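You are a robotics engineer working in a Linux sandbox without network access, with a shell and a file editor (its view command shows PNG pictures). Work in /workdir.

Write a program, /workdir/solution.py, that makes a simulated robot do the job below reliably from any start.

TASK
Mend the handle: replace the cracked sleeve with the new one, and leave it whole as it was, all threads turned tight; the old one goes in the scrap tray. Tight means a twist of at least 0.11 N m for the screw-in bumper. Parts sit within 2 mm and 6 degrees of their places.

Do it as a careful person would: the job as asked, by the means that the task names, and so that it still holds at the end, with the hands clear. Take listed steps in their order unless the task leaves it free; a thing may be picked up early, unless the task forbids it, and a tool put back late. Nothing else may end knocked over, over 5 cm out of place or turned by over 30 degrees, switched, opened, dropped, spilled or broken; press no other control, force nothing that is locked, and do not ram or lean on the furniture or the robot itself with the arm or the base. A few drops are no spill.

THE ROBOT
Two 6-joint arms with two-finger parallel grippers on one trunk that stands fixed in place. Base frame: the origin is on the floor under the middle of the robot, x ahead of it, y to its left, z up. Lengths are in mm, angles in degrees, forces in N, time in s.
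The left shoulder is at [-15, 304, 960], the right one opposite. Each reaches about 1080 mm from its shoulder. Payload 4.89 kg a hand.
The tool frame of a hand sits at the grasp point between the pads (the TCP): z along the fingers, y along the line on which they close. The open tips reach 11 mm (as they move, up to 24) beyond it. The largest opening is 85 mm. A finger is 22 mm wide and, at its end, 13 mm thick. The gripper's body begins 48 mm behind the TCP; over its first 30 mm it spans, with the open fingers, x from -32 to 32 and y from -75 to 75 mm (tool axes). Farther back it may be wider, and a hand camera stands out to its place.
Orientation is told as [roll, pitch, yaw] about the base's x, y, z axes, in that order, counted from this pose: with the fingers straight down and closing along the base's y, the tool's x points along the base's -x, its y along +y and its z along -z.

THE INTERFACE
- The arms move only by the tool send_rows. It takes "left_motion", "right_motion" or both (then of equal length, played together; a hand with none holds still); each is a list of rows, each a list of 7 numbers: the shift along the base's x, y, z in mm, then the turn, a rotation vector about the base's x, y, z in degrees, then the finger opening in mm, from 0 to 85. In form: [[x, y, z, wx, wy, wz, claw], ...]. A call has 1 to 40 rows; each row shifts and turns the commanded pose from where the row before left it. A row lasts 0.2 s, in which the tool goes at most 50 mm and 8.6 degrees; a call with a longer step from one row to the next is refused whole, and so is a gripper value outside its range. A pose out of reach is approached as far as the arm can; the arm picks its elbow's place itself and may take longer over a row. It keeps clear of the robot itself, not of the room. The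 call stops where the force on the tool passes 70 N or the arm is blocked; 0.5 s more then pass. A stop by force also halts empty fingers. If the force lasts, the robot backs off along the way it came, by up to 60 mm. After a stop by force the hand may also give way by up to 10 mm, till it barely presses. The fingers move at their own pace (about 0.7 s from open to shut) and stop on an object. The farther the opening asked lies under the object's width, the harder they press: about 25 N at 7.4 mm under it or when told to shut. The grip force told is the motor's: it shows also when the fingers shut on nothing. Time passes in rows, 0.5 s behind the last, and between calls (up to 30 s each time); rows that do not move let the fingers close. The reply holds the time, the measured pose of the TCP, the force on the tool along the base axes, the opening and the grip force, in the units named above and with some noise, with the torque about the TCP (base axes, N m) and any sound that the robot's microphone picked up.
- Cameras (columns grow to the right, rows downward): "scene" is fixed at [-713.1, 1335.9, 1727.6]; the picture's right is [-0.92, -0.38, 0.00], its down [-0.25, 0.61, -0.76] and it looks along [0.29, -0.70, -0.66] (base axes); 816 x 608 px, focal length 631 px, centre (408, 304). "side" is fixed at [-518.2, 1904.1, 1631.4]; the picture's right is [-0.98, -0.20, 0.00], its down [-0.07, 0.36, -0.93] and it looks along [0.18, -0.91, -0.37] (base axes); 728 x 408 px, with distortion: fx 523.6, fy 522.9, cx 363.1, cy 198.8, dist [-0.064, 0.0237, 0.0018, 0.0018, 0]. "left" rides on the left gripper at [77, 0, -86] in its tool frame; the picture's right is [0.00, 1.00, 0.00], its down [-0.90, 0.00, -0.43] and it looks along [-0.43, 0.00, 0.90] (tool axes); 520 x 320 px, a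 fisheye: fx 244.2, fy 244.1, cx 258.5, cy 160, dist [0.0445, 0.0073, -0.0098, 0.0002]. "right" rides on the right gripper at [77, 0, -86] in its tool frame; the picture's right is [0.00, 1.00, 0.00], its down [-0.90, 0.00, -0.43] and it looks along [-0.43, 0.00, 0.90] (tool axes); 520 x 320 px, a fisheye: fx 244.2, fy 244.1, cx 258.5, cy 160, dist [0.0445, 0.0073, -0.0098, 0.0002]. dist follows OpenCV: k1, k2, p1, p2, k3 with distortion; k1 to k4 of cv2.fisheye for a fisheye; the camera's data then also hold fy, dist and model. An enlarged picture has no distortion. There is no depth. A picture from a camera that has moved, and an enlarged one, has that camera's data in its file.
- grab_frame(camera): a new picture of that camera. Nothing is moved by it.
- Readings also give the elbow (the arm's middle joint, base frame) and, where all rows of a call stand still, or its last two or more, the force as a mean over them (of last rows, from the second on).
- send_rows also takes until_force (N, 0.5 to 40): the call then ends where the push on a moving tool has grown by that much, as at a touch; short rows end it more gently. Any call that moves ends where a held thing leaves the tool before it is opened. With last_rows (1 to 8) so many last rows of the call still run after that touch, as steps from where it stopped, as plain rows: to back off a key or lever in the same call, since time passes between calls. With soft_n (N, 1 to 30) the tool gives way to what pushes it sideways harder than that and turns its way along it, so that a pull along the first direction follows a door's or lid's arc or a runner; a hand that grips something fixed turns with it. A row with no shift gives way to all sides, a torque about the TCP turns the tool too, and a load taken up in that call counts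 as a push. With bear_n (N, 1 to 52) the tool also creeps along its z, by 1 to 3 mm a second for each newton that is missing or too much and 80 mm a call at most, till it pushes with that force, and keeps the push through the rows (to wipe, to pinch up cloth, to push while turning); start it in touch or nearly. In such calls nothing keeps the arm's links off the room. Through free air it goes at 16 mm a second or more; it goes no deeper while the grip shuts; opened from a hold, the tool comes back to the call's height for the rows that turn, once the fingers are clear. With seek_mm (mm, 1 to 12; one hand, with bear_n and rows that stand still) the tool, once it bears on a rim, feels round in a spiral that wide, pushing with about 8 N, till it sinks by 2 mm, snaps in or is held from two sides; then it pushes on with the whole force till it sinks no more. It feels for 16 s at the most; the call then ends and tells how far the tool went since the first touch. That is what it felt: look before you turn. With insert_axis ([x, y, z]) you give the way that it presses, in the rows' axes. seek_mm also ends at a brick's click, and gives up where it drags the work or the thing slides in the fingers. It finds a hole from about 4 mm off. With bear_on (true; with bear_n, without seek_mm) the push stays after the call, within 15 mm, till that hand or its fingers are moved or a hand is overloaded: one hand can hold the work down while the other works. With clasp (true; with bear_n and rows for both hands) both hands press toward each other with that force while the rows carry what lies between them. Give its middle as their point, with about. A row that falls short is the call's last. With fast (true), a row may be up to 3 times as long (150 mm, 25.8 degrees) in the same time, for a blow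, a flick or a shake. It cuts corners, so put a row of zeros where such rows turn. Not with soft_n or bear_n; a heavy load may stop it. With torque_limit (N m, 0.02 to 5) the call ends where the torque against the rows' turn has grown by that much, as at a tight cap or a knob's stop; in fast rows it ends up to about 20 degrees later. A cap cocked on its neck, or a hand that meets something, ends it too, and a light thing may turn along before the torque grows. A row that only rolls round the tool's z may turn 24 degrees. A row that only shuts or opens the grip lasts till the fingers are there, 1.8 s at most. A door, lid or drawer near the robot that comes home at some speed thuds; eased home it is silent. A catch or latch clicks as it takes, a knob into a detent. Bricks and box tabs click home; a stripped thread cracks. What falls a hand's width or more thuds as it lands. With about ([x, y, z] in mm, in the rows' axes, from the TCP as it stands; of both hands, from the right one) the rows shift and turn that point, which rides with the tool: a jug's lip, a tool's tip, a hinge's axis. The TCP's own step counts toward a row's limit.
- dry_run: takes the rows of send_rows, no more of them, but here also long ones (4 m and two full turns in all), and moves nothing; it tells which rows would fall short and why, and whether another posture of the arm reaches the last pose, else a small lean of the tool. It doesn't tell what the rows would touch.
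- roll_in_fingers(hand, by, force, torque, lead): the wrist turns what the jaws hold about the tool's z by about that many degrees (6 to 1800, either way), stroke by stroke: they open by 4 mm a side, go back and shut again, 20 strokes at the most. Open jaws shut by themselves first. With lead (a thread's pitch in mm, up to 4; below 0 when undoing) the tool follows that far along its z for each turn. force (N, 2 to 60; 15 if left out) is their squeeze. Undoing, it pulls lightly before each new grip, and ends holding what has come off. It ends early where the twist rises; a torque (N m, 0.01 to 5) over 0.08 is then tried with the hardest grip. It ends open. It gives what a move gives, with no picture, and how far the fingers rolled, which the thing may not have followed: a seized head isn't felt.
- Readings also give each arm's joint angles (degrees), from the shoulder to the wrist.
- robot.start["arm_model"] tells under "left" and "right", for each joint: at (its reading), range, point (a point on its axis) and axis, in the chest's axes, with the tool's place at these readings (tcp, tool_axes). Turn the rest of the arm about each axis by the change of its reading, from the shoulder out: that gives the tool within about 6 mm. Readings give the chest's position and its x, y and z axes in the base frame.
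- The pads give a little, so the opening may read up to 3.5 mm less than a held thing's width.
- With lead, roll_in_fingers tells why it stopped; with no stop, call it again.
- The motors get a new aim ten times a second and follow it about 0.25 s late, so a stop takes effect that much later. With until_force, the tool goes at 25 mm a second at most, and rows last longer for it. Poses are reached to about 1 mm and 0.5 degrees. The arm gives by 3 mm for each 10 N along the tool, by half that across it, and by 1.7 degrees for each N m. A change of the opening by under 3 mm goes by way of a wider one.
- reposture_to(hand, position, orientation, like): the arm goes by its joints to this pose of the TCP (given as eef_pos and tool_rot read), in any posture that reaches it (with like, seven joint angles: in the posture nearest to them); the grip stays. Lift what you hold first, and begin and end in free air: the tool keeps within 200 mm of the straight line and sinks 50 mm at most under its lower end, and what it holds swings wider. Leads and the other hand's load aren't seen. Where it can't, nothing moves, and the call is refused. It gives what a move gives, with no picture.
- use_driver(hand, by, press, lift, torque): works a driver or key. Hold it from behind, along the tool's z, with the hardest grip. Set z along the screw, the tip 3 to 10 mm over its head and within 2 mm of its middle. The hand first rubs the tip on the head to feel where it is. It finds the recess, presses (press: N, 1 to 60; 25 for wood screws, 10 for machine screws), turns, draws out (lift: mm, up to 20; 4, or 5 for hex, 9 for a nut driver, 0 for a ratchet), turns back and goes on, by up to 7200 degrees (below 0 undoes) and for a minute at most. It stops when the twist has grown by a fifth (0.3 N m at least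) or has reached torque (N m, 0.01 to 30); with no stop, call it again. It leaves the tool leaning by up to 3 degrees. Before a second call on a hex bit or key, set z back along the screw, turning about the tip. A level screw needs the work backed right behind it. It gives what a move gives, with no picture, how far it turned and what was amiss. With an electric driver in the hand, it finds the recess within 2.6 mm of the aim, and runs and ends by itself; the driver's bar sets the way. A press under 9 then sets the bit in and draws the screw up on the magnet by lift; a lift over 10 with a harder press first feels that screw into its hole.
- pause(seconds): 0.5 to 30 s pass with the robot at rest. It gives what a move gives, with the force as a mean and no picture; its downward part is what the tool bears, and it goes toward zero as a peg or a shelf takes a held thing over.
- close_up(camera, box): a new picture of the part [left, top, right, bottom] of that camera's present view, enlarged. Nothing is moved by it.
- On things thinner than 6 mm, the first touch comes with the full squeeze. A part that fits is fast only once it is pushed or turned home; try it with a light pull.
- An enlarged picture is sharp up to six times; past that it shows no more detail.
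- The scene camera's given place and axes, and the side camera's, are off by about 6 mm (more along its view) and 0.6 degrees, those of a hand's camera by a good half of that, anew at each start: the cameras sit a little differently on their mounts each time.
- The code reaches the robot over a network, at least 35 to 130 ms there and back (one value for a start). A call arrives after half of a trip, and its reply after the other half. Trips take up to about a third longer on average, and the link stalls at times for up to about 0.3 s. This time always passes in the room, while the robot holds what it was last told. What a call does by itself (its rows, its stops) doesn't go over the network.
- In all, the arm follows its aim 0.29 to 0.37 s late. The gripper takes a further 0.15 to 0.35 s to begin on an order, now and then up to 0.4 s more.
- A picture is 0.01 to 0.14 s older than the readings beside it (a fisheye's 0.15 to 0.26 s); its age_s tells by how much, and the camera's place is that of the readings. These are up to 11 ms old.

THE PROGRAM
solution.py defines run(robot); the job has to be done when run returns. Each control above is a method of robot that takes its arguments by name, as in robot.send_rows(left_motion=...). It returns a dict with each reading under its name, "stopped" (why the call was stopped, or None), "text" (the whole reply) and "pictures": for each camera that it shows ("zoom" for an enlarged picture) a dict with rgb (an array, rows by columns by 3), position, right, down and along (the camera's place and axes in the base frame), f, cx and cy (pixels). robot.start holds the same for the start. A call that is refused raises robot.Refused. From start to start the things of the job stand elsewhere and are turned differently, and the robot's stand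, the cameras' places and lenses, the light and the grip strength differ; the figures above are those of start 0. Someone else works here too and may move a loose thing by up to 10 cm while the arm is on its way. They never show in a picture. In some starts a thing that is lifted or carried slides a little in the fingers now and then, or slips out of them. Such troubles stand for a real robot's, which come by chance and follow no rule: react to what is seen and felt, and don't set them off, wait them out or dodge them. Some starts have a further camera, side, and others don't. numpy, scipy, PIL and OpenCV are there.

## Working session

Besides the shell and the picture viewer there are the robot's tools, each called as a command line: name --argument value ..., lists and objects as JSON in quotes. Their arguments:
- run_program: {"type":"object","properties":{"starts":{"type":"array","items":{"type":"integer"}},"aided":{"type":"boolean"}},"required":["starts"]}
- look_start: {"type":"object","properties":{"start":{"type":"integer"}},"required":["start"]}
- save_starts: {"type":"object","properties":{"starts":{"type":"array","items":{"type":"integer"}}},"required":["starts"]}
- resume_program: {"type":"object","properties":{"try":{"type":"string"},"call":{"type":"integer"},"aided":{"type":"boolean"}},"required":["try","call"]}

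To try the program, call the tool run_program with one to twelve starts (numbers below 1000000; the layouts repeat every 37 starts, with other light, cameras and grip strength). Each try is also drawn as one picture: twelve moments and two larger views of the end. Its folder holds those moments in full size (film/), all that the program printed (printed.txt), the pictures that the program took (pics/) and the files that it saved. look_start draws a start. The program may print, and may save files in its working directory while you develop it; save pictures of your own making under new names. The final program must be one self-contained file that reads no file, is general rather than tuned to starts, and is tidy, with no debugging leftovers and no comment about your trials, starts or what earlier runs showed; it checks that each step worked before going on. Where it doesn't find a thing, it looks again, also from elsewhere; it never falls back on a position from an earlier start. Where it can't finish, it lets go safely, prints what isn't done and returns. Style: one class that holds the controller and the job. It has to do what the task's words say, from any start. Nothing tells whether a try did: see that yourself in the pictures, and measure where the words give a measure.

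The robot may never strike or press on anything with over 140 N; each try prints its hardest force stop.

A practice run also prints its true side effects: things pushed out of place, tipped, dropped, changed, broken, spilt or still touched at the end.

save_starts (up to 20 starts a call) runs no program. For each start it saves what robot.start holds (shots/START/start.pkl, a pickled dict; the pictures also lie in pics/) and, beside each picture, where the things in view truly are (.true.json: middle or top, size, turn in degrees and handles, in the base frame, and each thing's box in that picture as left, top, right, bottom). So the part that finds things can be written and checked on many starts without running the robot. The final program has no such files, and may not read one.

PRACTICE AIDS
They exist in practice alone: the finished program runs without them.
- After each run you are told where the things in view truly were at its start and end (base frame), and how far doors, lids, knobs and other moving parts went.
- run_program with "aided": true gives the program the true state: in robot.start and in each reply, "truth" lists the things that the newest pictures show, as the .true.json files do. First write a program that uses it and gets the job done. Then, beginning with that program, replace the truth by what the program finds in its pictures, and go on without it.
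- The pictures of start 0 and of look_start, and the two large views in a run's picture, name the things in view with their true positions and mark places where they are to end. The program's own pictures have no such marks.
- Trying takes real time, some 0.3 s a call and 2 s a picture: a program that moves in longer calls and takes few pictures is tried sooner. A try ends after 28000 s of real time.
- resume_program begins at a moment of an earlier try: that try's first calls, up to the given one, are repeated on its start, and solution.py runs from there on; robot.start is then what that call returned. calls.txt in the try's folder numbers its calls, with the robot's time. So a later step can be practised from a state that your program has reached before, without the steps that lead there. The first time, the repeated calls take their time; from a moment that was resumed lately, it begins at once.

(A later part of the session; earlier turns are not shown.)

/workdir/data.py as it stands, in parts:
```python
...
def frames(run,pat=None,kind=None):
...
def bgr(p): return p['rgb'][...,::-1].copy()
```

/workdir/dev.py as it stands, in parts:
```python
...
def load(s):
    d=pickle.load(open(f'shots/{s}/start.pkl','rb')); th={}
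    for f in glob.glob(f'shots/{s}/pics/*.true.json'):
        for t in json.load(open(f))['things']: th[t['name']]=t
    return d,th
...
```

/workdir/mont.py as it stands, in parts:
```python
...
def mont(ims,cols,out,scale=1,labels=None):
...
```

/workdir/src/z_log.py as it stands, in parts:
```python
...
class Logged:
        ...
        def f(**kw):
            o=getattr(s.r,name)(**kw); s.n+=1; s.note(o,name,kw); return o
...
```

```bash
cd /workdir && cat src/c_motion.py src/d_sight.py
```

```text
    # ---- motion
    def send(self, rows, **options):
        rows = [[float(v) for v in row] for row in rows]
        self.state = self.robot.send_rows(**{self.hand + "_motion": rows}, **options)
        stopped = self.state["stopped"]
        if stopped or "bear_n" in options or "soft_n" in options:
            self.aim, self.aim_axes = self.tool()
        else:
            for row in rows:
                self.aim = self.aim + row[:3]
                self.aim_axes = Rotation.from_rotvec(row[3:6], degrees=True).as_matrix() @ self.aim_axes
            if not any(rows[-1][:6]) and np.linalg.norm(self.force()) < 3:
                self.aim += 0.3 * (self.tool()[0] - self.aim)
        return stopped

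    def still(self, count=2, **options):
        return self.send([[0] * 6 + [self.gap]] * count, **options)

    def set_gap(self, gap):
        self.gap = gap
        return self.still()

    def pose(self):
        closing, along = self.aim_axes[:, 1], self.aim_axes[:, 2]
        yaw = np.degrees(np.arctan2(-closing[0], closing[1]))
        tilt = np.degrees(np.arctan2(along @ np.cross(closing, UP), -along[2]))
        return np.array([*self.aim, self.ahead + (yaw - self.ahead + 180) % 360 - 180, tilt])

    def force(self):
        return np.array(self.state[self.hand + "_contact_force"], float)

    @staticmethod
    def raised(pose, by):
        return np.add(pose, [0, 0, by, 0, 0])

    @staticmethod
    def sample(corners, step):
        path = [corners[0]]
        for a, b in zip(corners, corners[1:]):
            count = int(np.ceil(max(np.linalg.norm(b[:3] - a[:3]) / step, np.hypot(*(b[3:] - a[3:])) / 7.5)))
            path += list(np.linspace(a, b, count + 1)[1:])

    def follow(self, corners, step=35, **options):
        path = self.sample([self.pose(), *[np.asarray(c, float) for c in corners]], step)
        path = path[1:] if len(path) > 1 else path
        axes = np.concatenate([self.aim_axes[None], self.attitude(path[:, 3], path[:, 4])])
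        turns = Rotation.from_matrix(axes[1:] @ axes[:-1].transpose(0, 2, 1)).as_rotvec(degrees=True)
        rows = np.c_[np.diff(np.vstack([self.aim, path[:, :3]]), axis=0), turns, np.full(len(path), self.gap)]
        for first in range(0, len(rows), 38):
            stopped = self.send([*rows[first:first + 38], *[[0] * 6 + [self.gap]] * 2], **options)
            if stopped:
                return stopped
        return None

    def route(self, start, goal, skip=()):
        """The corners of a short way with room to spare, or None."""
        hub = self.from_bench([-50, 20, 0])
        ways = [[start, goal]]
        for height in self.bench_origin[2] + np.arange(80, 330, 30):
            first, last = (self.raised(p, max(0, height - p[2])) for p in (start, goal))
            ways += [[start, first, last, goal],
                     [start, first, np.array([*hub[:2], height, *(start[3:] + goal[3:]) / 2]), last, goal]]
        ends = self.clearance([start, goal], self.gap, skip)
        best, best_cost = None, np.inf
        for way in ways:
            path = self.sample(way, 12)
            free = self.clearance(path, self.gap, skip)
            gone = np.r_[0, np.cumsum(np.linalg.norm(np.diff(path, axis=0), axis=1))]
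            wanted = np.minimum(np.minimum(ends[0] + 0.2 * gone, ends[1] + 0.2 * (gone[-1] - gone)), 18)
            cost = gone[-1] + 40 * max(0, (wanted - free).max())
            if free.min() > min(0, *ends) - 1 and cost < best_cost:
                best, best_cost = way[1:], cost
        return best

    def travel(self, goal, skip=(), step=35):
        way = self.route(self.pose(), np.asarray(goal, float), skip)
        if way is None:
            raise Unfinished("no free way for the arm")
        return self.follow(way, step)

    def settle(self, goal, side=1.5, height=1.2):
        """Go to a pose close by, again and again till the TCP reads near enough."""
        for _ in range(8):
            miss = self.tool()[0] - goal[:3]
            if np.hypot(*miss[:2]) < side and abs(miss[2]) < height:
                return True
            if self.follow([goal], 10):
                break
        return False

    def spin(self, by, rise=0.0, step=23.5, **options):
        count = int(np.ceil(abs(by) / step))
        return self.send([[0, 0, rise / count, 0, 0, by / count, self.gap]] * count + [[0] * 6 + [self.gap]], **options)

    def grip(self, width):
        self.set_gap(width - 9)
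        self.still()
        return self.holds(width)

    def holds(self, width):
        gap, force = self.state[self.hand + "_finger_gap"], self.state[self.hand + "_grip_force"]
        return width - 4 < gap < width + 2 and force > 8

    def attitudes(self, tilts=range(-45, 46, 5)):
        yaw, tilt = np.meshgrid(self.ahead + np.arange(-165, 166, 15), tilts)
        return np.c_[yaw.ravel(), tilt.ravel()]

    def best_pose(self, point, gap, rise, skip, tilts=range(-45, 46, 5), near=None):
        """The most upright pose at a point with room there and on the way up from it; and its cost."""
        turns = self.attitudes(tilts)
        poses = np.c_[np.tile(point, (len(turns), 1)), turns]
        free = np.min([self.clearance(self.raised(poses, up), gap, skip) for up in (0, rise / 2, rise)], 0)
        near = self.ahead if near is None else near
        cost = np.abs(turns[:, 1]) + 0.03 * np.abs(turns[:, 0] - near) - 1.5 * np.minimum(free, 14) + 1000 * (free < 0)
        return poses[np.argmin(cost)], cost.min()

    # ---- pictures
    @staticmethod
    def frame(heading, lean=0.0):
        angles = np.stack(np.broadcast_arrays(-np.asarray(lean, float), np.asarray(heading, float)), -1)
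        return Rotation.from_euler("yz", angles, degrees=True).as_matrix()

    @staticmethod
    def tone(rgb):
        logs = np.log(np.asarray(rgb, np.float32) + 6)
        return np.stack([logs[..., 0] - logs[..., 1], logs[..., 2] - logs[..., 1], logs.mean(-1)], -1)

    def gripper_solids(self, gap):
        tip, half = self.tip_reach(gap), gap / 2
        boxes = [((-13, half, -16), (13, half + 16, tip + 1)), ((-22, half, -45), (22, half + 60, 2))]
        boxes += [((x0, -y1, z0), (x1, -y0, z1)) for (x0, y0, z0), (x1, y1, z1) in boxes]
        return [("any", *box) for box in [*boxes, ((-36, -110, -84), (36, 110, -42))]]

    def view(self, picture, hand=None):
        """A picture made ready for measuring: its camera, its mat colour, and the gripper that is in its way."""
        tones, mat = self.tone(picture["rgb"][::3, ::3]).reshape(-1, 3), MAT_TONE
        for radius in (0.17, 0.1):
            near = np.linalg.norm(tones[:, :2] - mat[:2], axis=1) < radius
            mat = np.median(tones[near], 0) if near.sum() > 100 else mat
        view = SimpleNamespace(picture=picture, mat=mat, origin=np.array(picture["position"], float), blocks=[],
                               axes=np.array([picture["right"], picture["down"], picture["along"]], float).T)
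        if hand:
            view.tcp, view.tool_axes = self.tool(hand)
            view.blocks.append((self.gripper_solids(self.state[hand + "_finger_gap"]), view.tcp, view.tool_axes))
            view.origin = view.origin + view.tool_axes @ self.camera_error[:3]
            view.axes = Rotation.from_rotvec(view.tool_axes @ self.camera_error[3:], degrees=True).as_matrix() @ view.axes
        return view

    @staticmethod
    def project(view, points):
        picture = view.picture
        x, y, z = np.moveaxis((points - view.origin) @ view.axes, -1, 0)
        k = picture.get("dist")
        if picture.get("model") == "fisheye":
            radius = np.hypot(x, y) + 1e-9
            angle = np.arctan2(radius, z)
            scale = np.where(angle < 1.02, angle * np.polyval([*k[::-1], 1], angle ** 2), 9) / radius
        else:
            scale = 1 / np.maximum(z, 1e-6)
            if k is not None:
                square = np.minimum((x * x + y * y) * scale ** 2, 1)
                scale = scale * (1 + k[0] * square + k[1] * square ** 2)
        return picture["cx"] + picture["f"] * x * scale, picture["cy"] + picture.get("fy", picture["f"]) * y * scale

    def beliefs(self, view, points):
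        """For N points: how well the picture there fits each of COLOURS (0.5 where it can't tell)."""
        rgb = view.picture["rgb"]
        column, row = self.project(view, points)
        tones = self.tone(np.stack([map_coordinates(rgb[..., c], [row, column], float, order=1) for c in range(3)], -1))
        belief = np.zeros((len(points), len(COLOURS)))
        for colour, mean, spread in PALETTE:
            distance = np.sum(((tones - view.mat - mean) / spread) ** 2, 1)
            belief[:, COLOURS.index(colour)] += (1 + distance / 8) ** -5.5
        belief /= belief.sum(1, keepdims=True) + 3e-4
        belief[:, -2] = belief[:, COLOURS.index("black")] + 0.55 * belief[:, COLOURS.index("cream")]
        belief[:, -1] = 0.5
        belief[(column < 0) | (row < 0) | (column > rgb.shape[1] - 1) | (row > rgb.shape[0] - 1)] = 0.5
        return belief

    @staticmethod
    def cast(solids, places, axes, origin, rays):
        """Range and colour at which N rays meet a body in each of K poses.

        A solid is a box (colour, low corner, high corner) or a tube (colour, low, high, radius, bore).
        """
        start = np.einsum("ki,kij->jk", origin - places, axes)[..., None].astype(np.float32)
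        way = np.moveaxis(rays @ axes + 1e-7, -1, 0).astype(np.float32)
        flat = way[0] ** 2 + way[1] ** 2
        nearest = -(start[0] * way[0] + start[1] * way[1]) / flat
        miss = (start[0] * way[1] - start[1] * way[0]) ** 2 / flat

        def slab(k, low, high):
            a, b = (low - start[k]) / way[k], (high - start[k]) / way[k]
            return np.minimum(a, b), np.maximum(a, b)

        def barrel(radius):
            half = np.where(miss < radius ** 2, np.sqrt(np.abs(radius ** 2 - miss) / flat), -1)
            return nearest - half, nearest + half

        ranges, colours = np.full(flat.shape, np.inf, np.float32), np.full(flat.shape, -1)
        for colour, low, high, *radii in solids:
            spans = [slab(2, low, high), barrel(radii[0])] if radii else [slab(k, low[k], high[k]) for k in range(3)]
            enter, leave = np.max([s[0] for s in spans], 0), np.min([s[1] for s in spans], 0)
            if radii and radii[1]:
                first, last = barrel(radii[1])
                enter = np.where((first < enter) & (enter < last), last, enter)
            hit = (enter < leave) & (enter > 0) & (enter < ranges)
            ranges[hit], colours[hit] = enter[hit], COLOURS.index(colour)
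        return ranges, colours

    def blocked_at(self, view, rays, blocks):
        ranges = [self.cast(solids, place[None], axes[None], view.origin, rays)[0][0]
                  for solids, place, axes in [*view.blocks, *blocks]]
        return np.min([np.full(len(rays), np.inf), *ranges], 0)

    def bundle(self, view, centre, radius, count=3000, blocks=()):
        """Evenly spread rays through a ball, with what the picture shows along each."""
        index = np.arange(count) + 0.5
        sight = (centre[:3] - view.origin) / np.linalg.norm(centre[:3] - view.origin)
        across = np.linalg.svd(sight[None])[2][1:]
        disc = radius * np.sqrt(index / count)[:, None] * np.c_[np.cos(2.39996 * index), np.sin(2.39996 * index)]
        points = centre[:3] + disc @ across
        rays = (points - view.origin) / np.linalg.norm(points - view.origin, axis=1, keepdims=True)
        return SimpleNamespace(origin=view.origin, rays=rays, votes=2 * self.beliefs(view, points) - 1,
                               limit=self.blocked_at(view, rays, blocks), share=np.pi * radius ** 2 / count)

    def match(self, solids, poses, bundles):
        """For poses [x, y, z, heading, lean]: the body's area (mm2) that agrees less that which doesn't, and all of it."""
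        poses = np.atleast_2d(poses)
        axes, gain, area = self.frame(poses[:, 3], poses[:, 4]), 0, 1e-6
        for bundle in bundles:
            ranges, colours = self.cast(solids, poses[:, :3], axes, bundle.origin, bundle.rays)
            votes = bundle.votes[np.arange(len(bundle.rays)), colours]
            gain = gain + bundle.share * np.sum(votes * (ranges < bundle.limit), 1)
            area = area + bundle.share * np.sum(colours >= 0, 1)
        return gain, area

    def fit(self, solids, starts, steps, bundles, halvings=4):
        """Climb from the best of some poses along the given steps. Gives the pose, its gain and its quality (to 1)."""
        moves = np.array(sorted(itertools.product((0, -1, 1), repeat=len(steps)), key=np.count_nonzero)) @ np.array(steps, float)
        poses = np.atleast_2d(starts)
        gains = np.concatenate([self.match(solids, part, bundles)[0] for part in np.array_split(poses, len(poses) // 60 + 1)])
        pose = poses[np.argmax(gains)]
        for _ in range(12 + 2 * halvings):
            gain, area = self.match(solids, pose + moves, bundles)
            best = np.argmax(gain)
            pose = pose + moves[best]
            if best == 0:
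                moves, halvings = moves / 2, halvings - 1
                if halvings < 0:
                    break
        return SimpleNamespace(pose=pose, gain=gain[best], quality=gain[best] / area[best])

    # ---- shapes
    @staticmethod
    def part_solids(name, low):
        high, colour = low + LENGTH[name], COLOUR[name]
        if name == "cap":
            return [(colour, low, high - 2.5, 15.5, 9.5), (colour, high - 6, high, 14, 5.7)]
        if name == "bumper":
            return [(colour, low, high - 2, 12.7, 0), (colour, high - 2, high, 11.5, 0), ("any", low - SCREW, low, 4, 0)]
        return [(colour, low, high, 15.5, 9.5)]

    @staticmethod
    def body_length(pile):
        return sum(LENGTH[name] for name in pile if name != "bumper") or LENGTH["bumper"]

    def pile_solids(self, pile, standing=False):
        """Parts one on another, about the middle of their body. Standing, the screw's tip props the bumper up."""
        solids = []
        low = foot = -self.body_length(pile) / 2
        for name in pile:
            solids += self.part_solids(name, max(low, foot + SCREW) if standing and name == "bumper" else low)
            low += LENGTH[name]
        return solids

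    def handle_solids(self, parts, undone=0.0):
        solids, low = [("wood", SEAT, TENON_TOP - 1, 9, 4.5)], SEAT
        for name in parts:
            low = {"cap": CAP_SEAT, "bumper": HEAD_SEAT + undone}.get(name, low)
            solids += self.part_solids(name, low)
            low += LENGTH[name]
        return solids
```

```bash
cd /workdir && cat src/z_log.py src/y_base.py src/x_e10.py data.py t4.py t_reach.py label.py dev.py showlog.py
```

```text
import json
class Logged:
    """dev only: logs every call"""
    def __init__(s,r):
        s.r=r; s.start=r.start; s.Refused=r.Refused; s.n=0; s.truth={}; s.tag=''; s.f=open('log.jsonl','w'); s.note(r.start,'start',{})
    def note(s,o,name,kw):
        for t in o.get('truth',[]) or []: s.truth[t['name']]=t
        keep=('sleeve','cracked sleeve','black stitch ring','red trim ring','cream butt cap','screw-in bumper','scrap tray')
        d={k:(v.tolist() if hasattr(v,'tolist') else v) for k,v in o.items() if k not in('pictures','truth','arm_model','text')}
        d['extra']=[l for l in o.get('text','').split('\n') if l and not l.startswith(('left_','right_','chest','clock','left joints','right joints','stops so','stopped'))]
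        a={k:(v if not k.endswith('_motion') else [len(v)]+np.round(np.sum(v,0)[:6],2).tolist()+[v[-1][6]]) for k,v in kw.items()}
        d.update(n=s.n,call=name,args=a,tag=s.tag,truth={t['name']:{k:t[k] for k in ('centre','top','yaw','tilt') if k in t} for t in o.get('truth',[]) or [] if t['name'] in keep})
        s.f.write(json.dumps(d,default=lambda v:np.asarray(v).tolist())+'\n'); s.f.flush()
    def say(s,*a):
        s.f.write(json.dumps({'say':' '.join(str(np.round(x,2).tolist()) if isinstance(x,(np.ndarray,float,np.floating)) else str(x) for x in a),'n':s.n})+'\n'); s.f.flush()
    def __getattr__(s,name):
        def f(**kw):
            o=getattr(s.r,name)(**kw); s.n+=1; s.note(o,name,kw); return o
        return f

class Dev(HandleMender):
    def tr(s,name):
        t=s.robot.truth[name]; return np.array(t.get('centre',t.get('top')),float)
    def snap(s,tag):
        s.robot.tag=tag; return s.robot.grab_frame(camera=s.hand)
    def tag(s,t): s.robot.tag=t
    def cyl(s,name,foot,h): s.things[name]=(np.array(foot,float),np.eye(3),None,(15.5,15.5,h))
    def flat(s,name): p=s.tr(name); p[2]=740; return p
    def take(s,foot,h):
        tcp,axes=s.tool(); s.load=((foot-tcp)@axes,UP@axes,h)
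    def begin(s):
        t=s.robot.truth['cracked sleeve']; h=s.flat('cracked sleeve')
        s.bench_origin=h; s.bench_axes=Rotation.from_euler('z',t['yaw']+90,degrees=True).as_matrix(); s.choose_arm()
        s.aim,s.aim_axes=s.tool(); s.cyl('handle',h,160); s.h=h
        s.travel([*s.from_bench([0,-40,0])[:2],1010,s.ahead,0]); s.snap('overview'); s.update()
    def update(s):
        t=s.robot.truth['scrap tray']; s.things['tray']=(s.flat('scrap tray'),Rotation.from_euler('z',t['yaw'],degrees=True).as_matrix(),(-50,-60,0),(50,60,28))
        s.cyl('sleeve',s.flat('sleeve'),64)
    def unscrew(s):
        h=s.h
        for dy,z in((0,985),(120,960),(-60,975),(-150,945)):
            s.travel([*h[:2],z,s.ahead+dy,0]); s.snap('calib')
        s.gap=40; s.tag('down'); s.follow([[*h[:2],911,s.ahead-150,0]],15); s.settle(np.r_[h[:2],911,s.ahead-150,0])
        for k in range(12):
            s.tag('stroke%d'%k); s.set_gap(17); s.spin(300,1.25)
            if k>=6:
                p=s.pose(); s.tag('pull'); st=s.follow([s.raised(p,8)],2,until_force=8); s.follow([p])
                if not st: break
            s.set_gap(36); s.spin(-300)
        s.tag('loose'); s.set_gap(45); s.snap('loose'); s.cyl('handle',h,170)
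    def insert(s,name,seat,mid,depth):
        foot=s.tr(name)-[0,0,mid]; s.settle(np.r_[s.tool()[0]+seat+[0,0,depth+4]-foot,s.pose()[3:]],1)
        p=s.pose(); s.tag('push')
        st=s.follow([s.raised(p,-depth-8)],3,until_force=6)
        if s.tr(name)[2]-mid-seat[2]>3:
            s.tag('seek'); s.still(5,bear_n=10,seek_mm=4,insert_axis=[0,0,-1])
            s.follow([s.raised(s.pose(),seat[2]+mid-s.tr(name)[2]-4)],3,until_force=8)
    def zoom(s,point,size=130):
        import types
        c=s.robot.start['pictures'][s.hand]; p0,R0=s.start_tool; p,R=s.tool()
        d=((np.asarray(point)-p)@R)@R0.T+p0-c['position']; x,y,z=d@c['right'],d@c['down'],d@c['along']
        r=np.hypot(x,y); t=np.arctan2(r,z); t*=1+c['dist'][0]*t*t; u,v=c['cx']+c['f']*t*x/r,c['cy']+c['f']*t*y/r
        u=int(np.clip(u-size/2,0,520-size)); v=int(np.clip(v-size/2,0,320-size))
        return s.robot.close_up(camera=s.hand,box=[u,v,u+size,v+size])
    def state_of(s):
        return ' '.join('%s%s/%d'%(n.split()[0],s.to_bench(s.tr(n)).round().astype(int).tolist(),s.robot.truth[n].get('tilt',0)) for n in ('sleeve','cracked sleeve','black stitch ring','red trim ring','cream butt cap','screw-in bumper') if n in s.robot.truth)
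    def trouble(s,why):
        s.robot.say('TROUBLE',s.robot.tag,why,s.state['stopped'],'tcp',s.to_bench(s.tool()[0]).round(),s.state[s.hand+'_finger_gap'],s.state[s.hand+'_grip_force']); s.snap('trouble')
        s.robot.pause(seconds=1); s.set_gap(50); s.load=None; p=s.pose(); s.follow([s.raised(p,max(30,960-p[2]))]); s.snap('trouble'); s.zoom(s.h+[0,0,120])
        s.travel([*s.from_bench([0,-40,0])[:2],1010,s.ahead,0]); s.snap('trouble overview'); s.robot.say('  now',s.state_of())
        raise Unfinished(why)
    def chk(s,name,rel):
        p,R=s.tool(); now=(s.tr(name)-p)@R
        if not s.holds(31) or np.linalg.norm(now-rel)>25: s.trouble('lost '+name)
        if np.linalg.norm(now-rel)>2.5 or s.robot.truth[name]['tilt']>3: s.robot.say('SLID',s.robot.tag,name,(now-rel).round(1),s.robot.truth[name]['tilt'])
        if 'cap' in name:
            d=s.tr(name)-s.tr('black stitch ring')
            if np.linalg.norm(d-[0,0,19.5])>3: s.trouble('ring lost')
    def rel(s,name):
        p,R=s.tool(); return (s.tr(name)-p)@R
    def approach(s,name,key,z,rise,tilts=range(-45,46,5),near=None):
        for k in range(3):
            sp=s.things[key][0]; g,c=s.best_pose(sp+[0,0,z],50,rise,(key,),tilts,near); s.travel(s.raised(g,rise)); s.snap(key+' hover'); s.zoom(sp+[0,0,35])
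            if np.linalg.norm(s.flat(name)-sp)<3: return g
            s.robot.say('MOVED',name,s.to_bench(sp),s.state_of()); s.cyl(key,s.flat(name),62)
    def job(s):
        s.start_tool=None; s.begin(); st=s.state; s.state=s.robot.start; s.start_tool=s.tool(); s.state=st
        s.unscrew(); h=s.h; C='cream butt cap'
        yaw=s.ahead; s.spin(yaw-s.pose()[3]); s.zoom(h+[0,0,130])
        g=np.r_[h[:2],874.5,yaw,0]; s.tag('stack'); s.follow([g],12); s.settle(g); s.grip(31); s.snap('stack gripped'); s.take(h+[0,0,110],60); rel=s.rel(C)
        s.follow([s.raised(g,45)],8); s.chk(C,rel); s.snap('stack up'); s.zoom(s.tool()[0]-[0,0,15]); s.cyl('handle',h,139)
        load,s.load=s.load,None; best=None
        for X in range(-170,120,20):
            for Y in range(-160,100,20):
                p=s.from_bench([X,Y,0]); dd=min(np.linalg.norm(p-s.things[n][0])-r for n,r in(('tray',70),('sleeve',16),('handle',60)))
                if dd<45: continue
                q,c=s.best_pose(p+[0,0,24.5],50,60,(),[0]); c+=-min(dd,90)*.3+np.hypot(X,Y)*.05
                if best is None or c<best[0]: best=(c,q,p)
        s.load=load; _,q,park=best
        s.tag('park'); s.travel(s.raised(q,12)); s.chk(C,rel); s.snap('park hover'); s.follow([s.raised(q,-6)],2,until_force=3)
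        s.set_gap(50); s.load=None; s.follow([s.raised(q,70)],20); s.snap('park clear'); s.cyl('stack',s.flat(C),60); s.robot.say('parked',s.state_of())
        s.update(); tq,c=s.best_pose(s.things['tray'][0]+[0,0,62],45,70,()); g,c2=s.best_pose(h+[0,0,104],50,100,('handle',),[tq[4]],tq[3]); O='cracked sleeve'
        s.tag('old'); s.travel(s.raised(g,80)); s.snap('old hover'); s.zoom(h+[0,0,110]); s.follow([g],15); s.settle(g); s.grip(31); s.take(h+[0,0,46],64); rel=s.rel(O)
        s.tag('old lift'); s.follow([s.raised(g,110)],12); s.chk(O,rel); s.snap('old up')
        for k in range(3):
            s.tag('to tray'); s.travel(s.raised(tq,45)); s.chk(O,rel); s.snap('tray hover')
            if np.linalg.norm(s.flat('scrap tray')-s.things['tray'][0])<3: break
            s.robot.say('MOVED tray',s.things['tray'][0],s.flat('scrap tray')); s.update(); load,s.load=s.load,None; tq,c=s.best_pose(s.things['tray'][0]+[0,0,62],45,70,(),[tq[4]]); s.load=load
        s.follow([s.raised(tq,8)],10); s.follow([s.raised(tq,-6)],2,until_force=3); s.set_gap(50); s.load=None
        s.follow([s.raised(tq,70)],20); s.snap('tray clear'); s.cyl('old',s.flat(O),68)
        s.tag('new'); g=s.approach('sleeve','sleeve',58,60); sp=s.things['sleeve'][0]
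        s.follow([g],15); s.settle(g); s.grip(31); s.take(sp,64); rel=s.rel('sleeve'); del s.things['sleeve']; s.tag('new lift'); s.follow([s.raised(g,40)],10); s.chk('sleeve',rel); s.snap('new up')
        q,c=s.best_pose(h+[0,0,104],50,105,('handle',),[g[4]],g[3]); s.tag('new on'); s.travel(s.raised(q,108)); s.chk('sleeve',rel); s.snap('new over'); s.zoom(h+[0,0,180])
        s.insert('sleeve',h+[0,0,46],32,93); s.set_gap(50); s.load=None; s.follow([s.raised(q,80)],20); s.snap('new clear'); s.zoom(h+[0,0,110])
        s.tag('restack'); g=s.approach(C,'stack',25,70,[0],yaw); sp=s.things['stack'][0]
        s.follow([s.raised(g,8)],15); s.settle(g,1.5,0.8); s.grip(31); s.take(sp,60); rel=s.rel(C); del s.things['stack']; s.tag('relift'); s.follow([s.raised(g,40)],10); s.chk(C,rel); s.snap('stack reup')
        s.tag('stack on'); s.travel([*h[:2],874+45,yaw,0]); s.chk(C,rel); s.snap('stack over'); s.zoom(s.tool()[0]-[0,0,15]); s.insert(C,h+[0,0,110],22.5,29); s.set_gap(45); s.load=None
        s.follow([[*h[:2],920,yaw,0]],15); s.snap('stack on'); s.zoom(h+[0,0,130]); s.robot.say('assembled',s.state_of()); s.spin(150)
        for k in range(9):
            s.tag('in%d'%k); s.set_gap(17); st=s.spin(-300,-1.25,torque_limit=0.08); s.set_gap(36)
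            if st: break
            s.spin(s.ahead+150-s.pose()[3])
        s.spin(s.ahead-s.pose()[3]); B='screw-in bumper'; out=[k,s.robot.truth[B]['yaw'],s.tr(B)[2]]
        for tq in (0.12,0.16,0.2,0.3,0.45):
            s.tag('roll'); s.state=s.robot.roll_in_fingers(hand=s.hand,by=400,force=20,torque=tq,lead=1.5); out+=['|',tq,s.robot.truth[B]['yaw'],(s.state['stopped'] or '-')[-22:],'CRACK' if 'heard' in s.state['text'] else '']
        s.robot.say('tight',*out)
        s.aim,s.aim_axes=s.tool(); s.set_gap(45); s.follow([[*h[:2],990,s.ahead,0]]); s.snap('end')
        g,c=s.best_pose(h+[0,0,175]+0*UP,85,0,(),[35,40,45]); s.gap=85; s.travel(s.raised(g,25)); s.snap('side'); s.zoom(h+[0,0,120])
def run(robot):
    d=Dev(Logged(robot))
    try: d.job()
    except Unfinished as e: print('unfinished',e)
import json,glob,os,numpy as np,cv2
from dev import *
from scipy.spatial.transform import Rotation
def frames(run,pat=None,kind=None):
    import re
    L=[json.loads(l) for l in open(f'runs/{run}/log.jsonl')]; L=[l for l in L if 'call' in l]
    hand='left' if any('left_motion' in l.get('args',{}) for l in L) else 'right'
    files=sorted((f for f in glob.glob(f'runs/{run}/pics/*.png') if not os.path.basename(f).startswith('000')),key=lambda f:int(os.path.basename(f).split('_')[0]))
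    truth={};k=0;out=[];st=None
    for l in L:
        truth={**truth,**l['truth']}
        if hand+'_eef_pos' in l: st=l
        if l['call'] in('grab_frame','close_up'):
            f=files[k];k+=1
            if pat and not re.search(pat,l['tag']): continue
            if kind and (kind=='zoom')!=(l['call']=='close_up'): continue
            out.append(dict(run=run,file=f,pic=loadpic(f),tag=l['tag'],zoom=l['call']=='close_up',truth=truth,state=st,hand=hand,n=l['n'],gap=st[hand+'_finger_gap'],tcp=np.array(st[hand+'_eef_pos']),axes=Rotation.from_euler('xyz',st[hand+'_tool_rot'],degrees=True).as_matrix()@np.diag([-1,1,-1.])))
    return out
def bgr(p): return p['rgb'][...,::-1].copy()
from data import *; from label import bench; import types,time,sys,importlib
src=''.join(open('src/'+f).read() for f in('a_head.py','b_geo.py','c_motion.py','d_sight.py')); S=types.ModuleType('S'); exec(src,S.__dict__)
np.set_printoptions(suppress=True,precision=2,linewidth=200)
def mk(): return S.HandleMender(types.SimpleNamespace(start={}))
def V(c,f): c.state=f['state']; return c.view(f['pic'],f['hand'])
PAL=np.array([(200,90,0),(0,160,0),(120,180,230),(0,230,230),(200,0,170),(20,60,130),(255,255,255),(70,70,70),(0,0,255)],float)
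def allrays(v):
    from vis0 import pixel_rays
    p=dict(v.picture); p['right'],p['down'],p['along']=v.axes.T; return pixel_rays(p)
def classim(c,v):
    r=allrays(v); b=c.beliefs(v,v.origin+100*r)[:,:9]; im=(b@PAL).clip(0,255); im[np.isfinite(c.blocked_at(v,r,[]))]*=0.5
    return im.reshape(v.picture['rgb'].shape).astype(np.uint8)
def overlay(c,v,solids,pose,im=None):
    r=allrays(v); pose=np.asarray(pose,float); t,l=c.cast(solids,pose[None,:3],c.frame(pose[3],pose[4])[None],v.origin,r); l=l.reshape(v.picture['rgb'].shape[:2])
    im=bgr(v.picture) if im is None else im; e=(l!=np.roll(l,1,0))|(l!=np.roll(l,1,1)); im[e]=(0,255,0); return im
ALL=('old','black','red','cap','bumper')
if __name__=='__main__':
    c=mk(); ims=[]
    for run,pat,kind in(('015_start9','loose|stack up|sleeve hover|stack hover','zoom'),('015_start7','^overview|old hover','f'),('013_start0','old hover','f')):
        for f in frames(run,pat,kind):
            v=V(c,f); ims+=[bgr(f['pic']),classim(c,v)]
    mont([cv2.resize(i,(390,int(390*i.shape[0]/i.shape[1]))) for i in ims],4,'v/a.png')
from dev import *
from core import *
import ast,types,time
AM=ast.literal_eval(open('runs/004_start0/printed.txt').read().split('\n')[1])
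def setup(s,cls=Core):
    d,th=load(s); d['arm_model']=AM
    c=cls(types.SimpleNamespace(start=d)); h,R=frame(th); h[2]=740; c.bench_origin=h; c.bench_axes=R; c.choose_arm()
    t=th['scrap tray']; tp=np.array(t.get('top',t.get('centre'))); tp[2]=740
    c.things['tray']=(tp,Rotation.from_euler('z',t['yaw'],degrees=True).as_matrix(),(-50,-60,0),(50,60,28))
    sp=np.array(th['sleeve']['centre']); sp[2]=740
    c.things['sleeve']=(sp,np.eye(3),None,(15.5,15.5,64)); c.things['handle']=(h,np.eye(3),None,(15.5,15.5,160))
    return c,d,th,h,tp,sp
if __name__=='__main__':
  for s in range(37):
    c,d,th,h,tp,sp=setup(s)
    p,R=c.tool(); A,rad,roll,sl=c.arm_balls(c.hand,p[None],R[None])
    out=[s,c.hand,'elb',(A[0,5]-d[c.hand+'_elbow']).round(),'roll',roll.round(),d[c.hand+'_joint angles'][6],'start',c.clearance([*p,0,0],85).round()]
    Y,T=np.meshgrid(c.ahead+np.arange(-165,166,15),np.arange(-45,46,5)); Y=Y.ravel();T=T.ravel()
    def best(P,gap,skip):
        cl=c.clearance(np.c_[np.tile(P,(len(Y),1)),Y,T],gap,skip)
        ok=cl>3
        if not ok.any(): return 'NONE %.0f'%cl.max()
        k=np.argmin(np.where(ok,np.abs(T)*10+np.abs(Y-c.ahead)*.1,1e9)); return (int(Y[k]-c.ahead),int(T[k]),int(cl[k]),int(ok.sum()))
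    out+=['sl',best(sp+[0,0,58],50,('sleeve',)),'tray',best(tp+[0,0,62],45,())]
    out+=['scr',c.clearance(np.c_[np.tile(h+[0,0,170],(21,1)),c.ahead+np.linspace(-155,155,21),np.zeros(21)],40,('handle',)).min().round(),'hi',c.clearance([*h[:2],1000,c.ahead,0],85).round(),c.clearance([*h[:2],1080,c.ahead,0],85).round()]
    print(*out)
# label pixels by truth (eroded) -> colour samples
from data import *; from vis0 import *; import pickle,sys
NAMES=['mat','green','wood','yellow','purple','brown','cream','red','black','stitch','bore','tenon','other']
SH={'sleeve':[('purple',-32,32,15.5,9.5)],'cracked sleeve':[('brown',-32,32,15.5,9.5)],'black stitch ring':[('stitch',-3,3,15.5,9.5)],'red trim ring':[('red',-2,2,15.5,9.5)],'cream butt cap':[('cream',-12,10,15.5,5.7),('cream',10,13,13.5,5.7)],'screw-in bumper':[('black',10,25,12.8,0),('other',-26,10,4,0)]}
def scene(f,h,Rb):
    T=f['truth']; items=[([('mat',(-222,-242,-1),(155,120,0)),('green',(-222,136,-1),(155,240,0)),('wood',(-235,-338,-20),(178,240,-0.5)),('wood',(-30,-56,0),(30,56,30)),('other',30,46,15.5,0),('tenon',46,139,9,4)],h,Rb)]
    for n,sh in SH.items():
        if n in T: items.append((sh if T[n]['tilt']<10 else [('other',-45,45,45,0)],np.array(T[n]['centre']),np.eye(3)))
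    t=T['scrap tray']; p=np.array(t.get('centre',t.get('top'))); p[2]=740
    items.append(([('yellow',(-49,-59,0),(49,59,4))]+[('yellow',lo,hi) for lo,hi in(((-50,-60,0),(-47,60,28)),((47,-60,0),(50,60,28)),((-50,-60,0),(50,-57,28)),((-50,57,0),(50,60,28)))],p,turn(t['yaw'],0)))
    g=f['gap']/2; items.append(([('other',(-14,g,-30),(14,g+18,25)),('other',(-14,-g-18,-30),(14,-g,25)),('other',(-24,g,-60),(24,95,0)),('other',(-24,-95,-60),(24,-g,0)),('other',(-36,-95,-84),(36,95,-42))],f['tcp'],f['axes']))
    return items
def labels(f,h,Rb,origin,rays):
    best=np.full(len(rays),1e9); L=np.full(len(rays),NAMES.index('other'))
    for sh,p,R in scene(f,h,Rb):
        t,l=cast1(sh,p,R,origin,rays); ids=np.array([NAMES.index(s[0]) for s in sh]); m=t<best
        best[m]=t[m]; L[m]=np.where(l[m]>=100,NAMES.index('bore'),ids[l[m]%100])
    return L,best
def bench(run):
    d,th=load(int(run.split('start')[1])%37); h,R=frame(th); h[2]=740; return h,R
def feat(rgb): 
    l=np.log(rgb.astype(float)+6); return np.stack([l[...,0]-l[...,1],l[...,2]-l[...,1],l.mean(-1)],-1)
if __name__=='__main__':
  rng=np.random.default_rng(0); S=[]
  for run in ['015_start%d'%s for s in(1,3,4,6,7,8,9,10,11,12)]+['013_start0','014_start5']:
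    h,Rb=bench(run); mats=[]
    for k,f in enumerate(frames(run)):
        p=f['pic']; H,W=p['rgb'].shape[:2]; st=2; rays=pixel_rays(p).reshape(H,W,3)[::st,::st]; sh=rays.shape[:2]
        L,t=labels(f,h,Rb,p['position'],rays.reshape(-1,3)); L=L.reshape(sh); img=cv2.blur(p['rgb'],(2,2))[::st,::st]; e=int(p['f']*4.5/150/st)*2+1
        for c in range(len(NAMES)-1):
            m=cv2.erode((L==c).astype(np.uint8),np.ones((e,e)) if NAMES[c] not in('red','stitch') else np.ones((1,1)))>0; ix=np.flatnonzero(m)
            if len(ix): ix=rng.choice(ix,min(len(ix),150),replace=False); S+=[(run,k,c,f['zoom'],img.reshape(-1,3)[ix])]
            if c==0 and len(ix)>100: mats.append(np.median(img[m],0))
    mats=np.array(mats); print(run,'mat',np.median(mats,0),'lum range',np.percentile(mats[:,2],[0,25,75,100]),'chroma sd',feat(mats).std(0).round(3))
  pickle.dump(S,open('samples.pkl','wb'))
import json,glob,pickle,numpy as np,cv2
from mont import mont
def load(s):
    d=pickle.load(open(f'shots/{s}/start.pkl','rb')); th={}
    for f in glob.glob(f'shots/{s}/pics/*.true.json'):
        for t in json.load(open(f))['things']: th[t['name']]=t
    return d,th
def frame(th):
    h=np.array(th['cracked sleeve']['centre']); h[2]=0; a=np.radians(th['cracked sleeve']['yaw']+90)
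    return h,np.array([[np.cos(a),-np.sin(a),0],[np.sin(a),np.cos(a),0],[0,0,1]])
def proj(c,P):
    d=np.asarray(P,float)-np.array(c['position']); x,y,z=d@np.array(c['right']),d@np.array(c['down']),d@np.array(c['along'])
    k=c.get('dist')
    if c.get('model')=='fisheye':
        r=np.hypot(x,y)+1e-9; t=np.arctan2(r,z); td=t*(1+k[0]*t**2+k[1]*t**4+k[2]*t**6+k[3]*t**8); td=np.where(t<1.45,td,9); a,b=x*td/r,y*td/r
    else:
        a,b=x/z,y/z
        if k is not None:
            r2=a*a+b*b; g=1+k[0]*r2+k[1]*r2**2+k[4]*r2**3
            a,b=a*g+2*k[2]*a*b+k[3]*(r2+2*a*a),b*g+k[2]*(r2+2*b*b)+2*k[3]*a*b
    return np.stack([c['cx']+c['f']*a,c['cy']+c.get('fy',c['f'])*b],-1)
def loadpic(f):
    c=json.load(open(f[:-4]+'.json')); c['rgb']=cv2.imread(f)[...,::-1].copy()
    for k in ('position','right','down','along'): c[k]=np.array(c[k])
    return c
def ortho(c,h,R,z,xr,yr,res,gain=1,grid=100):
    X,Y=np.meshgrid(np.arange(xr[1],xr[0],-res),np.arange(yr[1],yr[0],-res),indexing='ij')
    P=np.stack([X,Y,0*X+z],-1)@R.T+h; uv=proj(c,P).astype(np.float32)
    im=cv2.remap(c['rgb'][...,::-1].copy(),uv[...,0],uv[...,1],cv2.INTER_CUBIC)
    im=(255*(im/255.)**(1/gain)).astype(np.uint8)
    for x in range(-2000,2000,grid):
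        r=int((xr[1]-x)/res); cv2.line(im,(0,r),(2000,r),(255,255,0),1); cv2.putText(im,str(x),(0,r-2),0,0.35,(0,255,255))
        q=int((yr[1]-x)/res); cv2.line(im,(q,0),(q,2000),(255,255,0),1); cv2.putText(im,str(x),(q,im.shape[0]-4),0,0.35,(0,255,255))
    return im
import sys,json,numpy as np,re
d=sys.argv[1]; pat=sys.argv[2] if len(sys.argv)>2 else '.'; parts=sys.argv[3] if len(sys.argv)>3 else ''
AB={'n':'sleeve','o':'cracked sleeve','k':'black stitch ring','r':'red trim ring','c':'cream butt cap','b':'screw-in bumper','t':'scrap tray'}
L=[json.loads(l) for l in open(f'runs/{d}/log.jsonl')]
hand='left' if any('left_motion' in l.get('args',{}) for l in L) else 'right'
lo,hi=(map(int,sys.argv[4].split('-')) if len(sys.argv)>4 else (0,9999))
f=lambda v:','.join('%g'%x for x in v)
for l in L:
    if not lo<=l['n']<=hi: continue
    if 'say' in l:
        print('  #',l['n'],l['say']); continue
    if not re.search(pat,l['tag']+' '+l['call']): continue
    a=dict(l['args']); m=a.pop(hand+'_motion',None); a.pop('camera',None); a.pop('hand',None)
    o=[l['n'],l['tag']]
    if m: o+=['[%s]'%f(m)]
    else: o+=[l['call'][:4]]
    if a: o+=[' '.join('%s=%s'%kv for kv in a.items())]
    if hand+'_eef_pos' in l: o+=['t%.0f'%l['clock'],'p',f(l[hand+'_eef_pos']),'y%.0f'%l[hand+'_tool_rot'][2],'F',f(l[hand+'_contact_force']),'T%g'%l[hand+'_wrist_torque'][2],'g%g/%g'%(l[hand+'_finger_gap'],l[hand+'_grip_force'])]
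    if l.get('stopped'): o+=['STOP',re.sub(r'stopped in row|.(right|left) hand.|the commanded pose.*|changed by as much as was asked','',l['stopped'])[:150]]
    ex=[e for e in l['extra'] if not e.startswith(('The force is','A new pic','picture','Picture'))]
    if ex and l['call'] not in('grab_frame','close_up','start'): o+=[str(ex)[:300]]
    for p in parts:
        t=l['truth'].get(AB[p])
        if t: o+=['|'+p,f(t.get('centre',t.get('top')))+('' if not t.get('tilt') else ' t%g'%t['tilt'])+(' y%g'%t['yaw'] if p=='b' else '')]
    print(*o)
```

```bash
cd /workdir; python -c "
from data import *
ims=[]
for s in (0,1,7,9):
    d,th=load(s)
    ims.append(bgr(d['pictures']['scene']))
mont(ims,2,'v/a.png',0.85)
fs=frames('015_start9','overview|calib|loose|side','f')
mont([bgr(f['pic']) for f in fs],3,'v/b.png')
"
```

```text
(no output)
```

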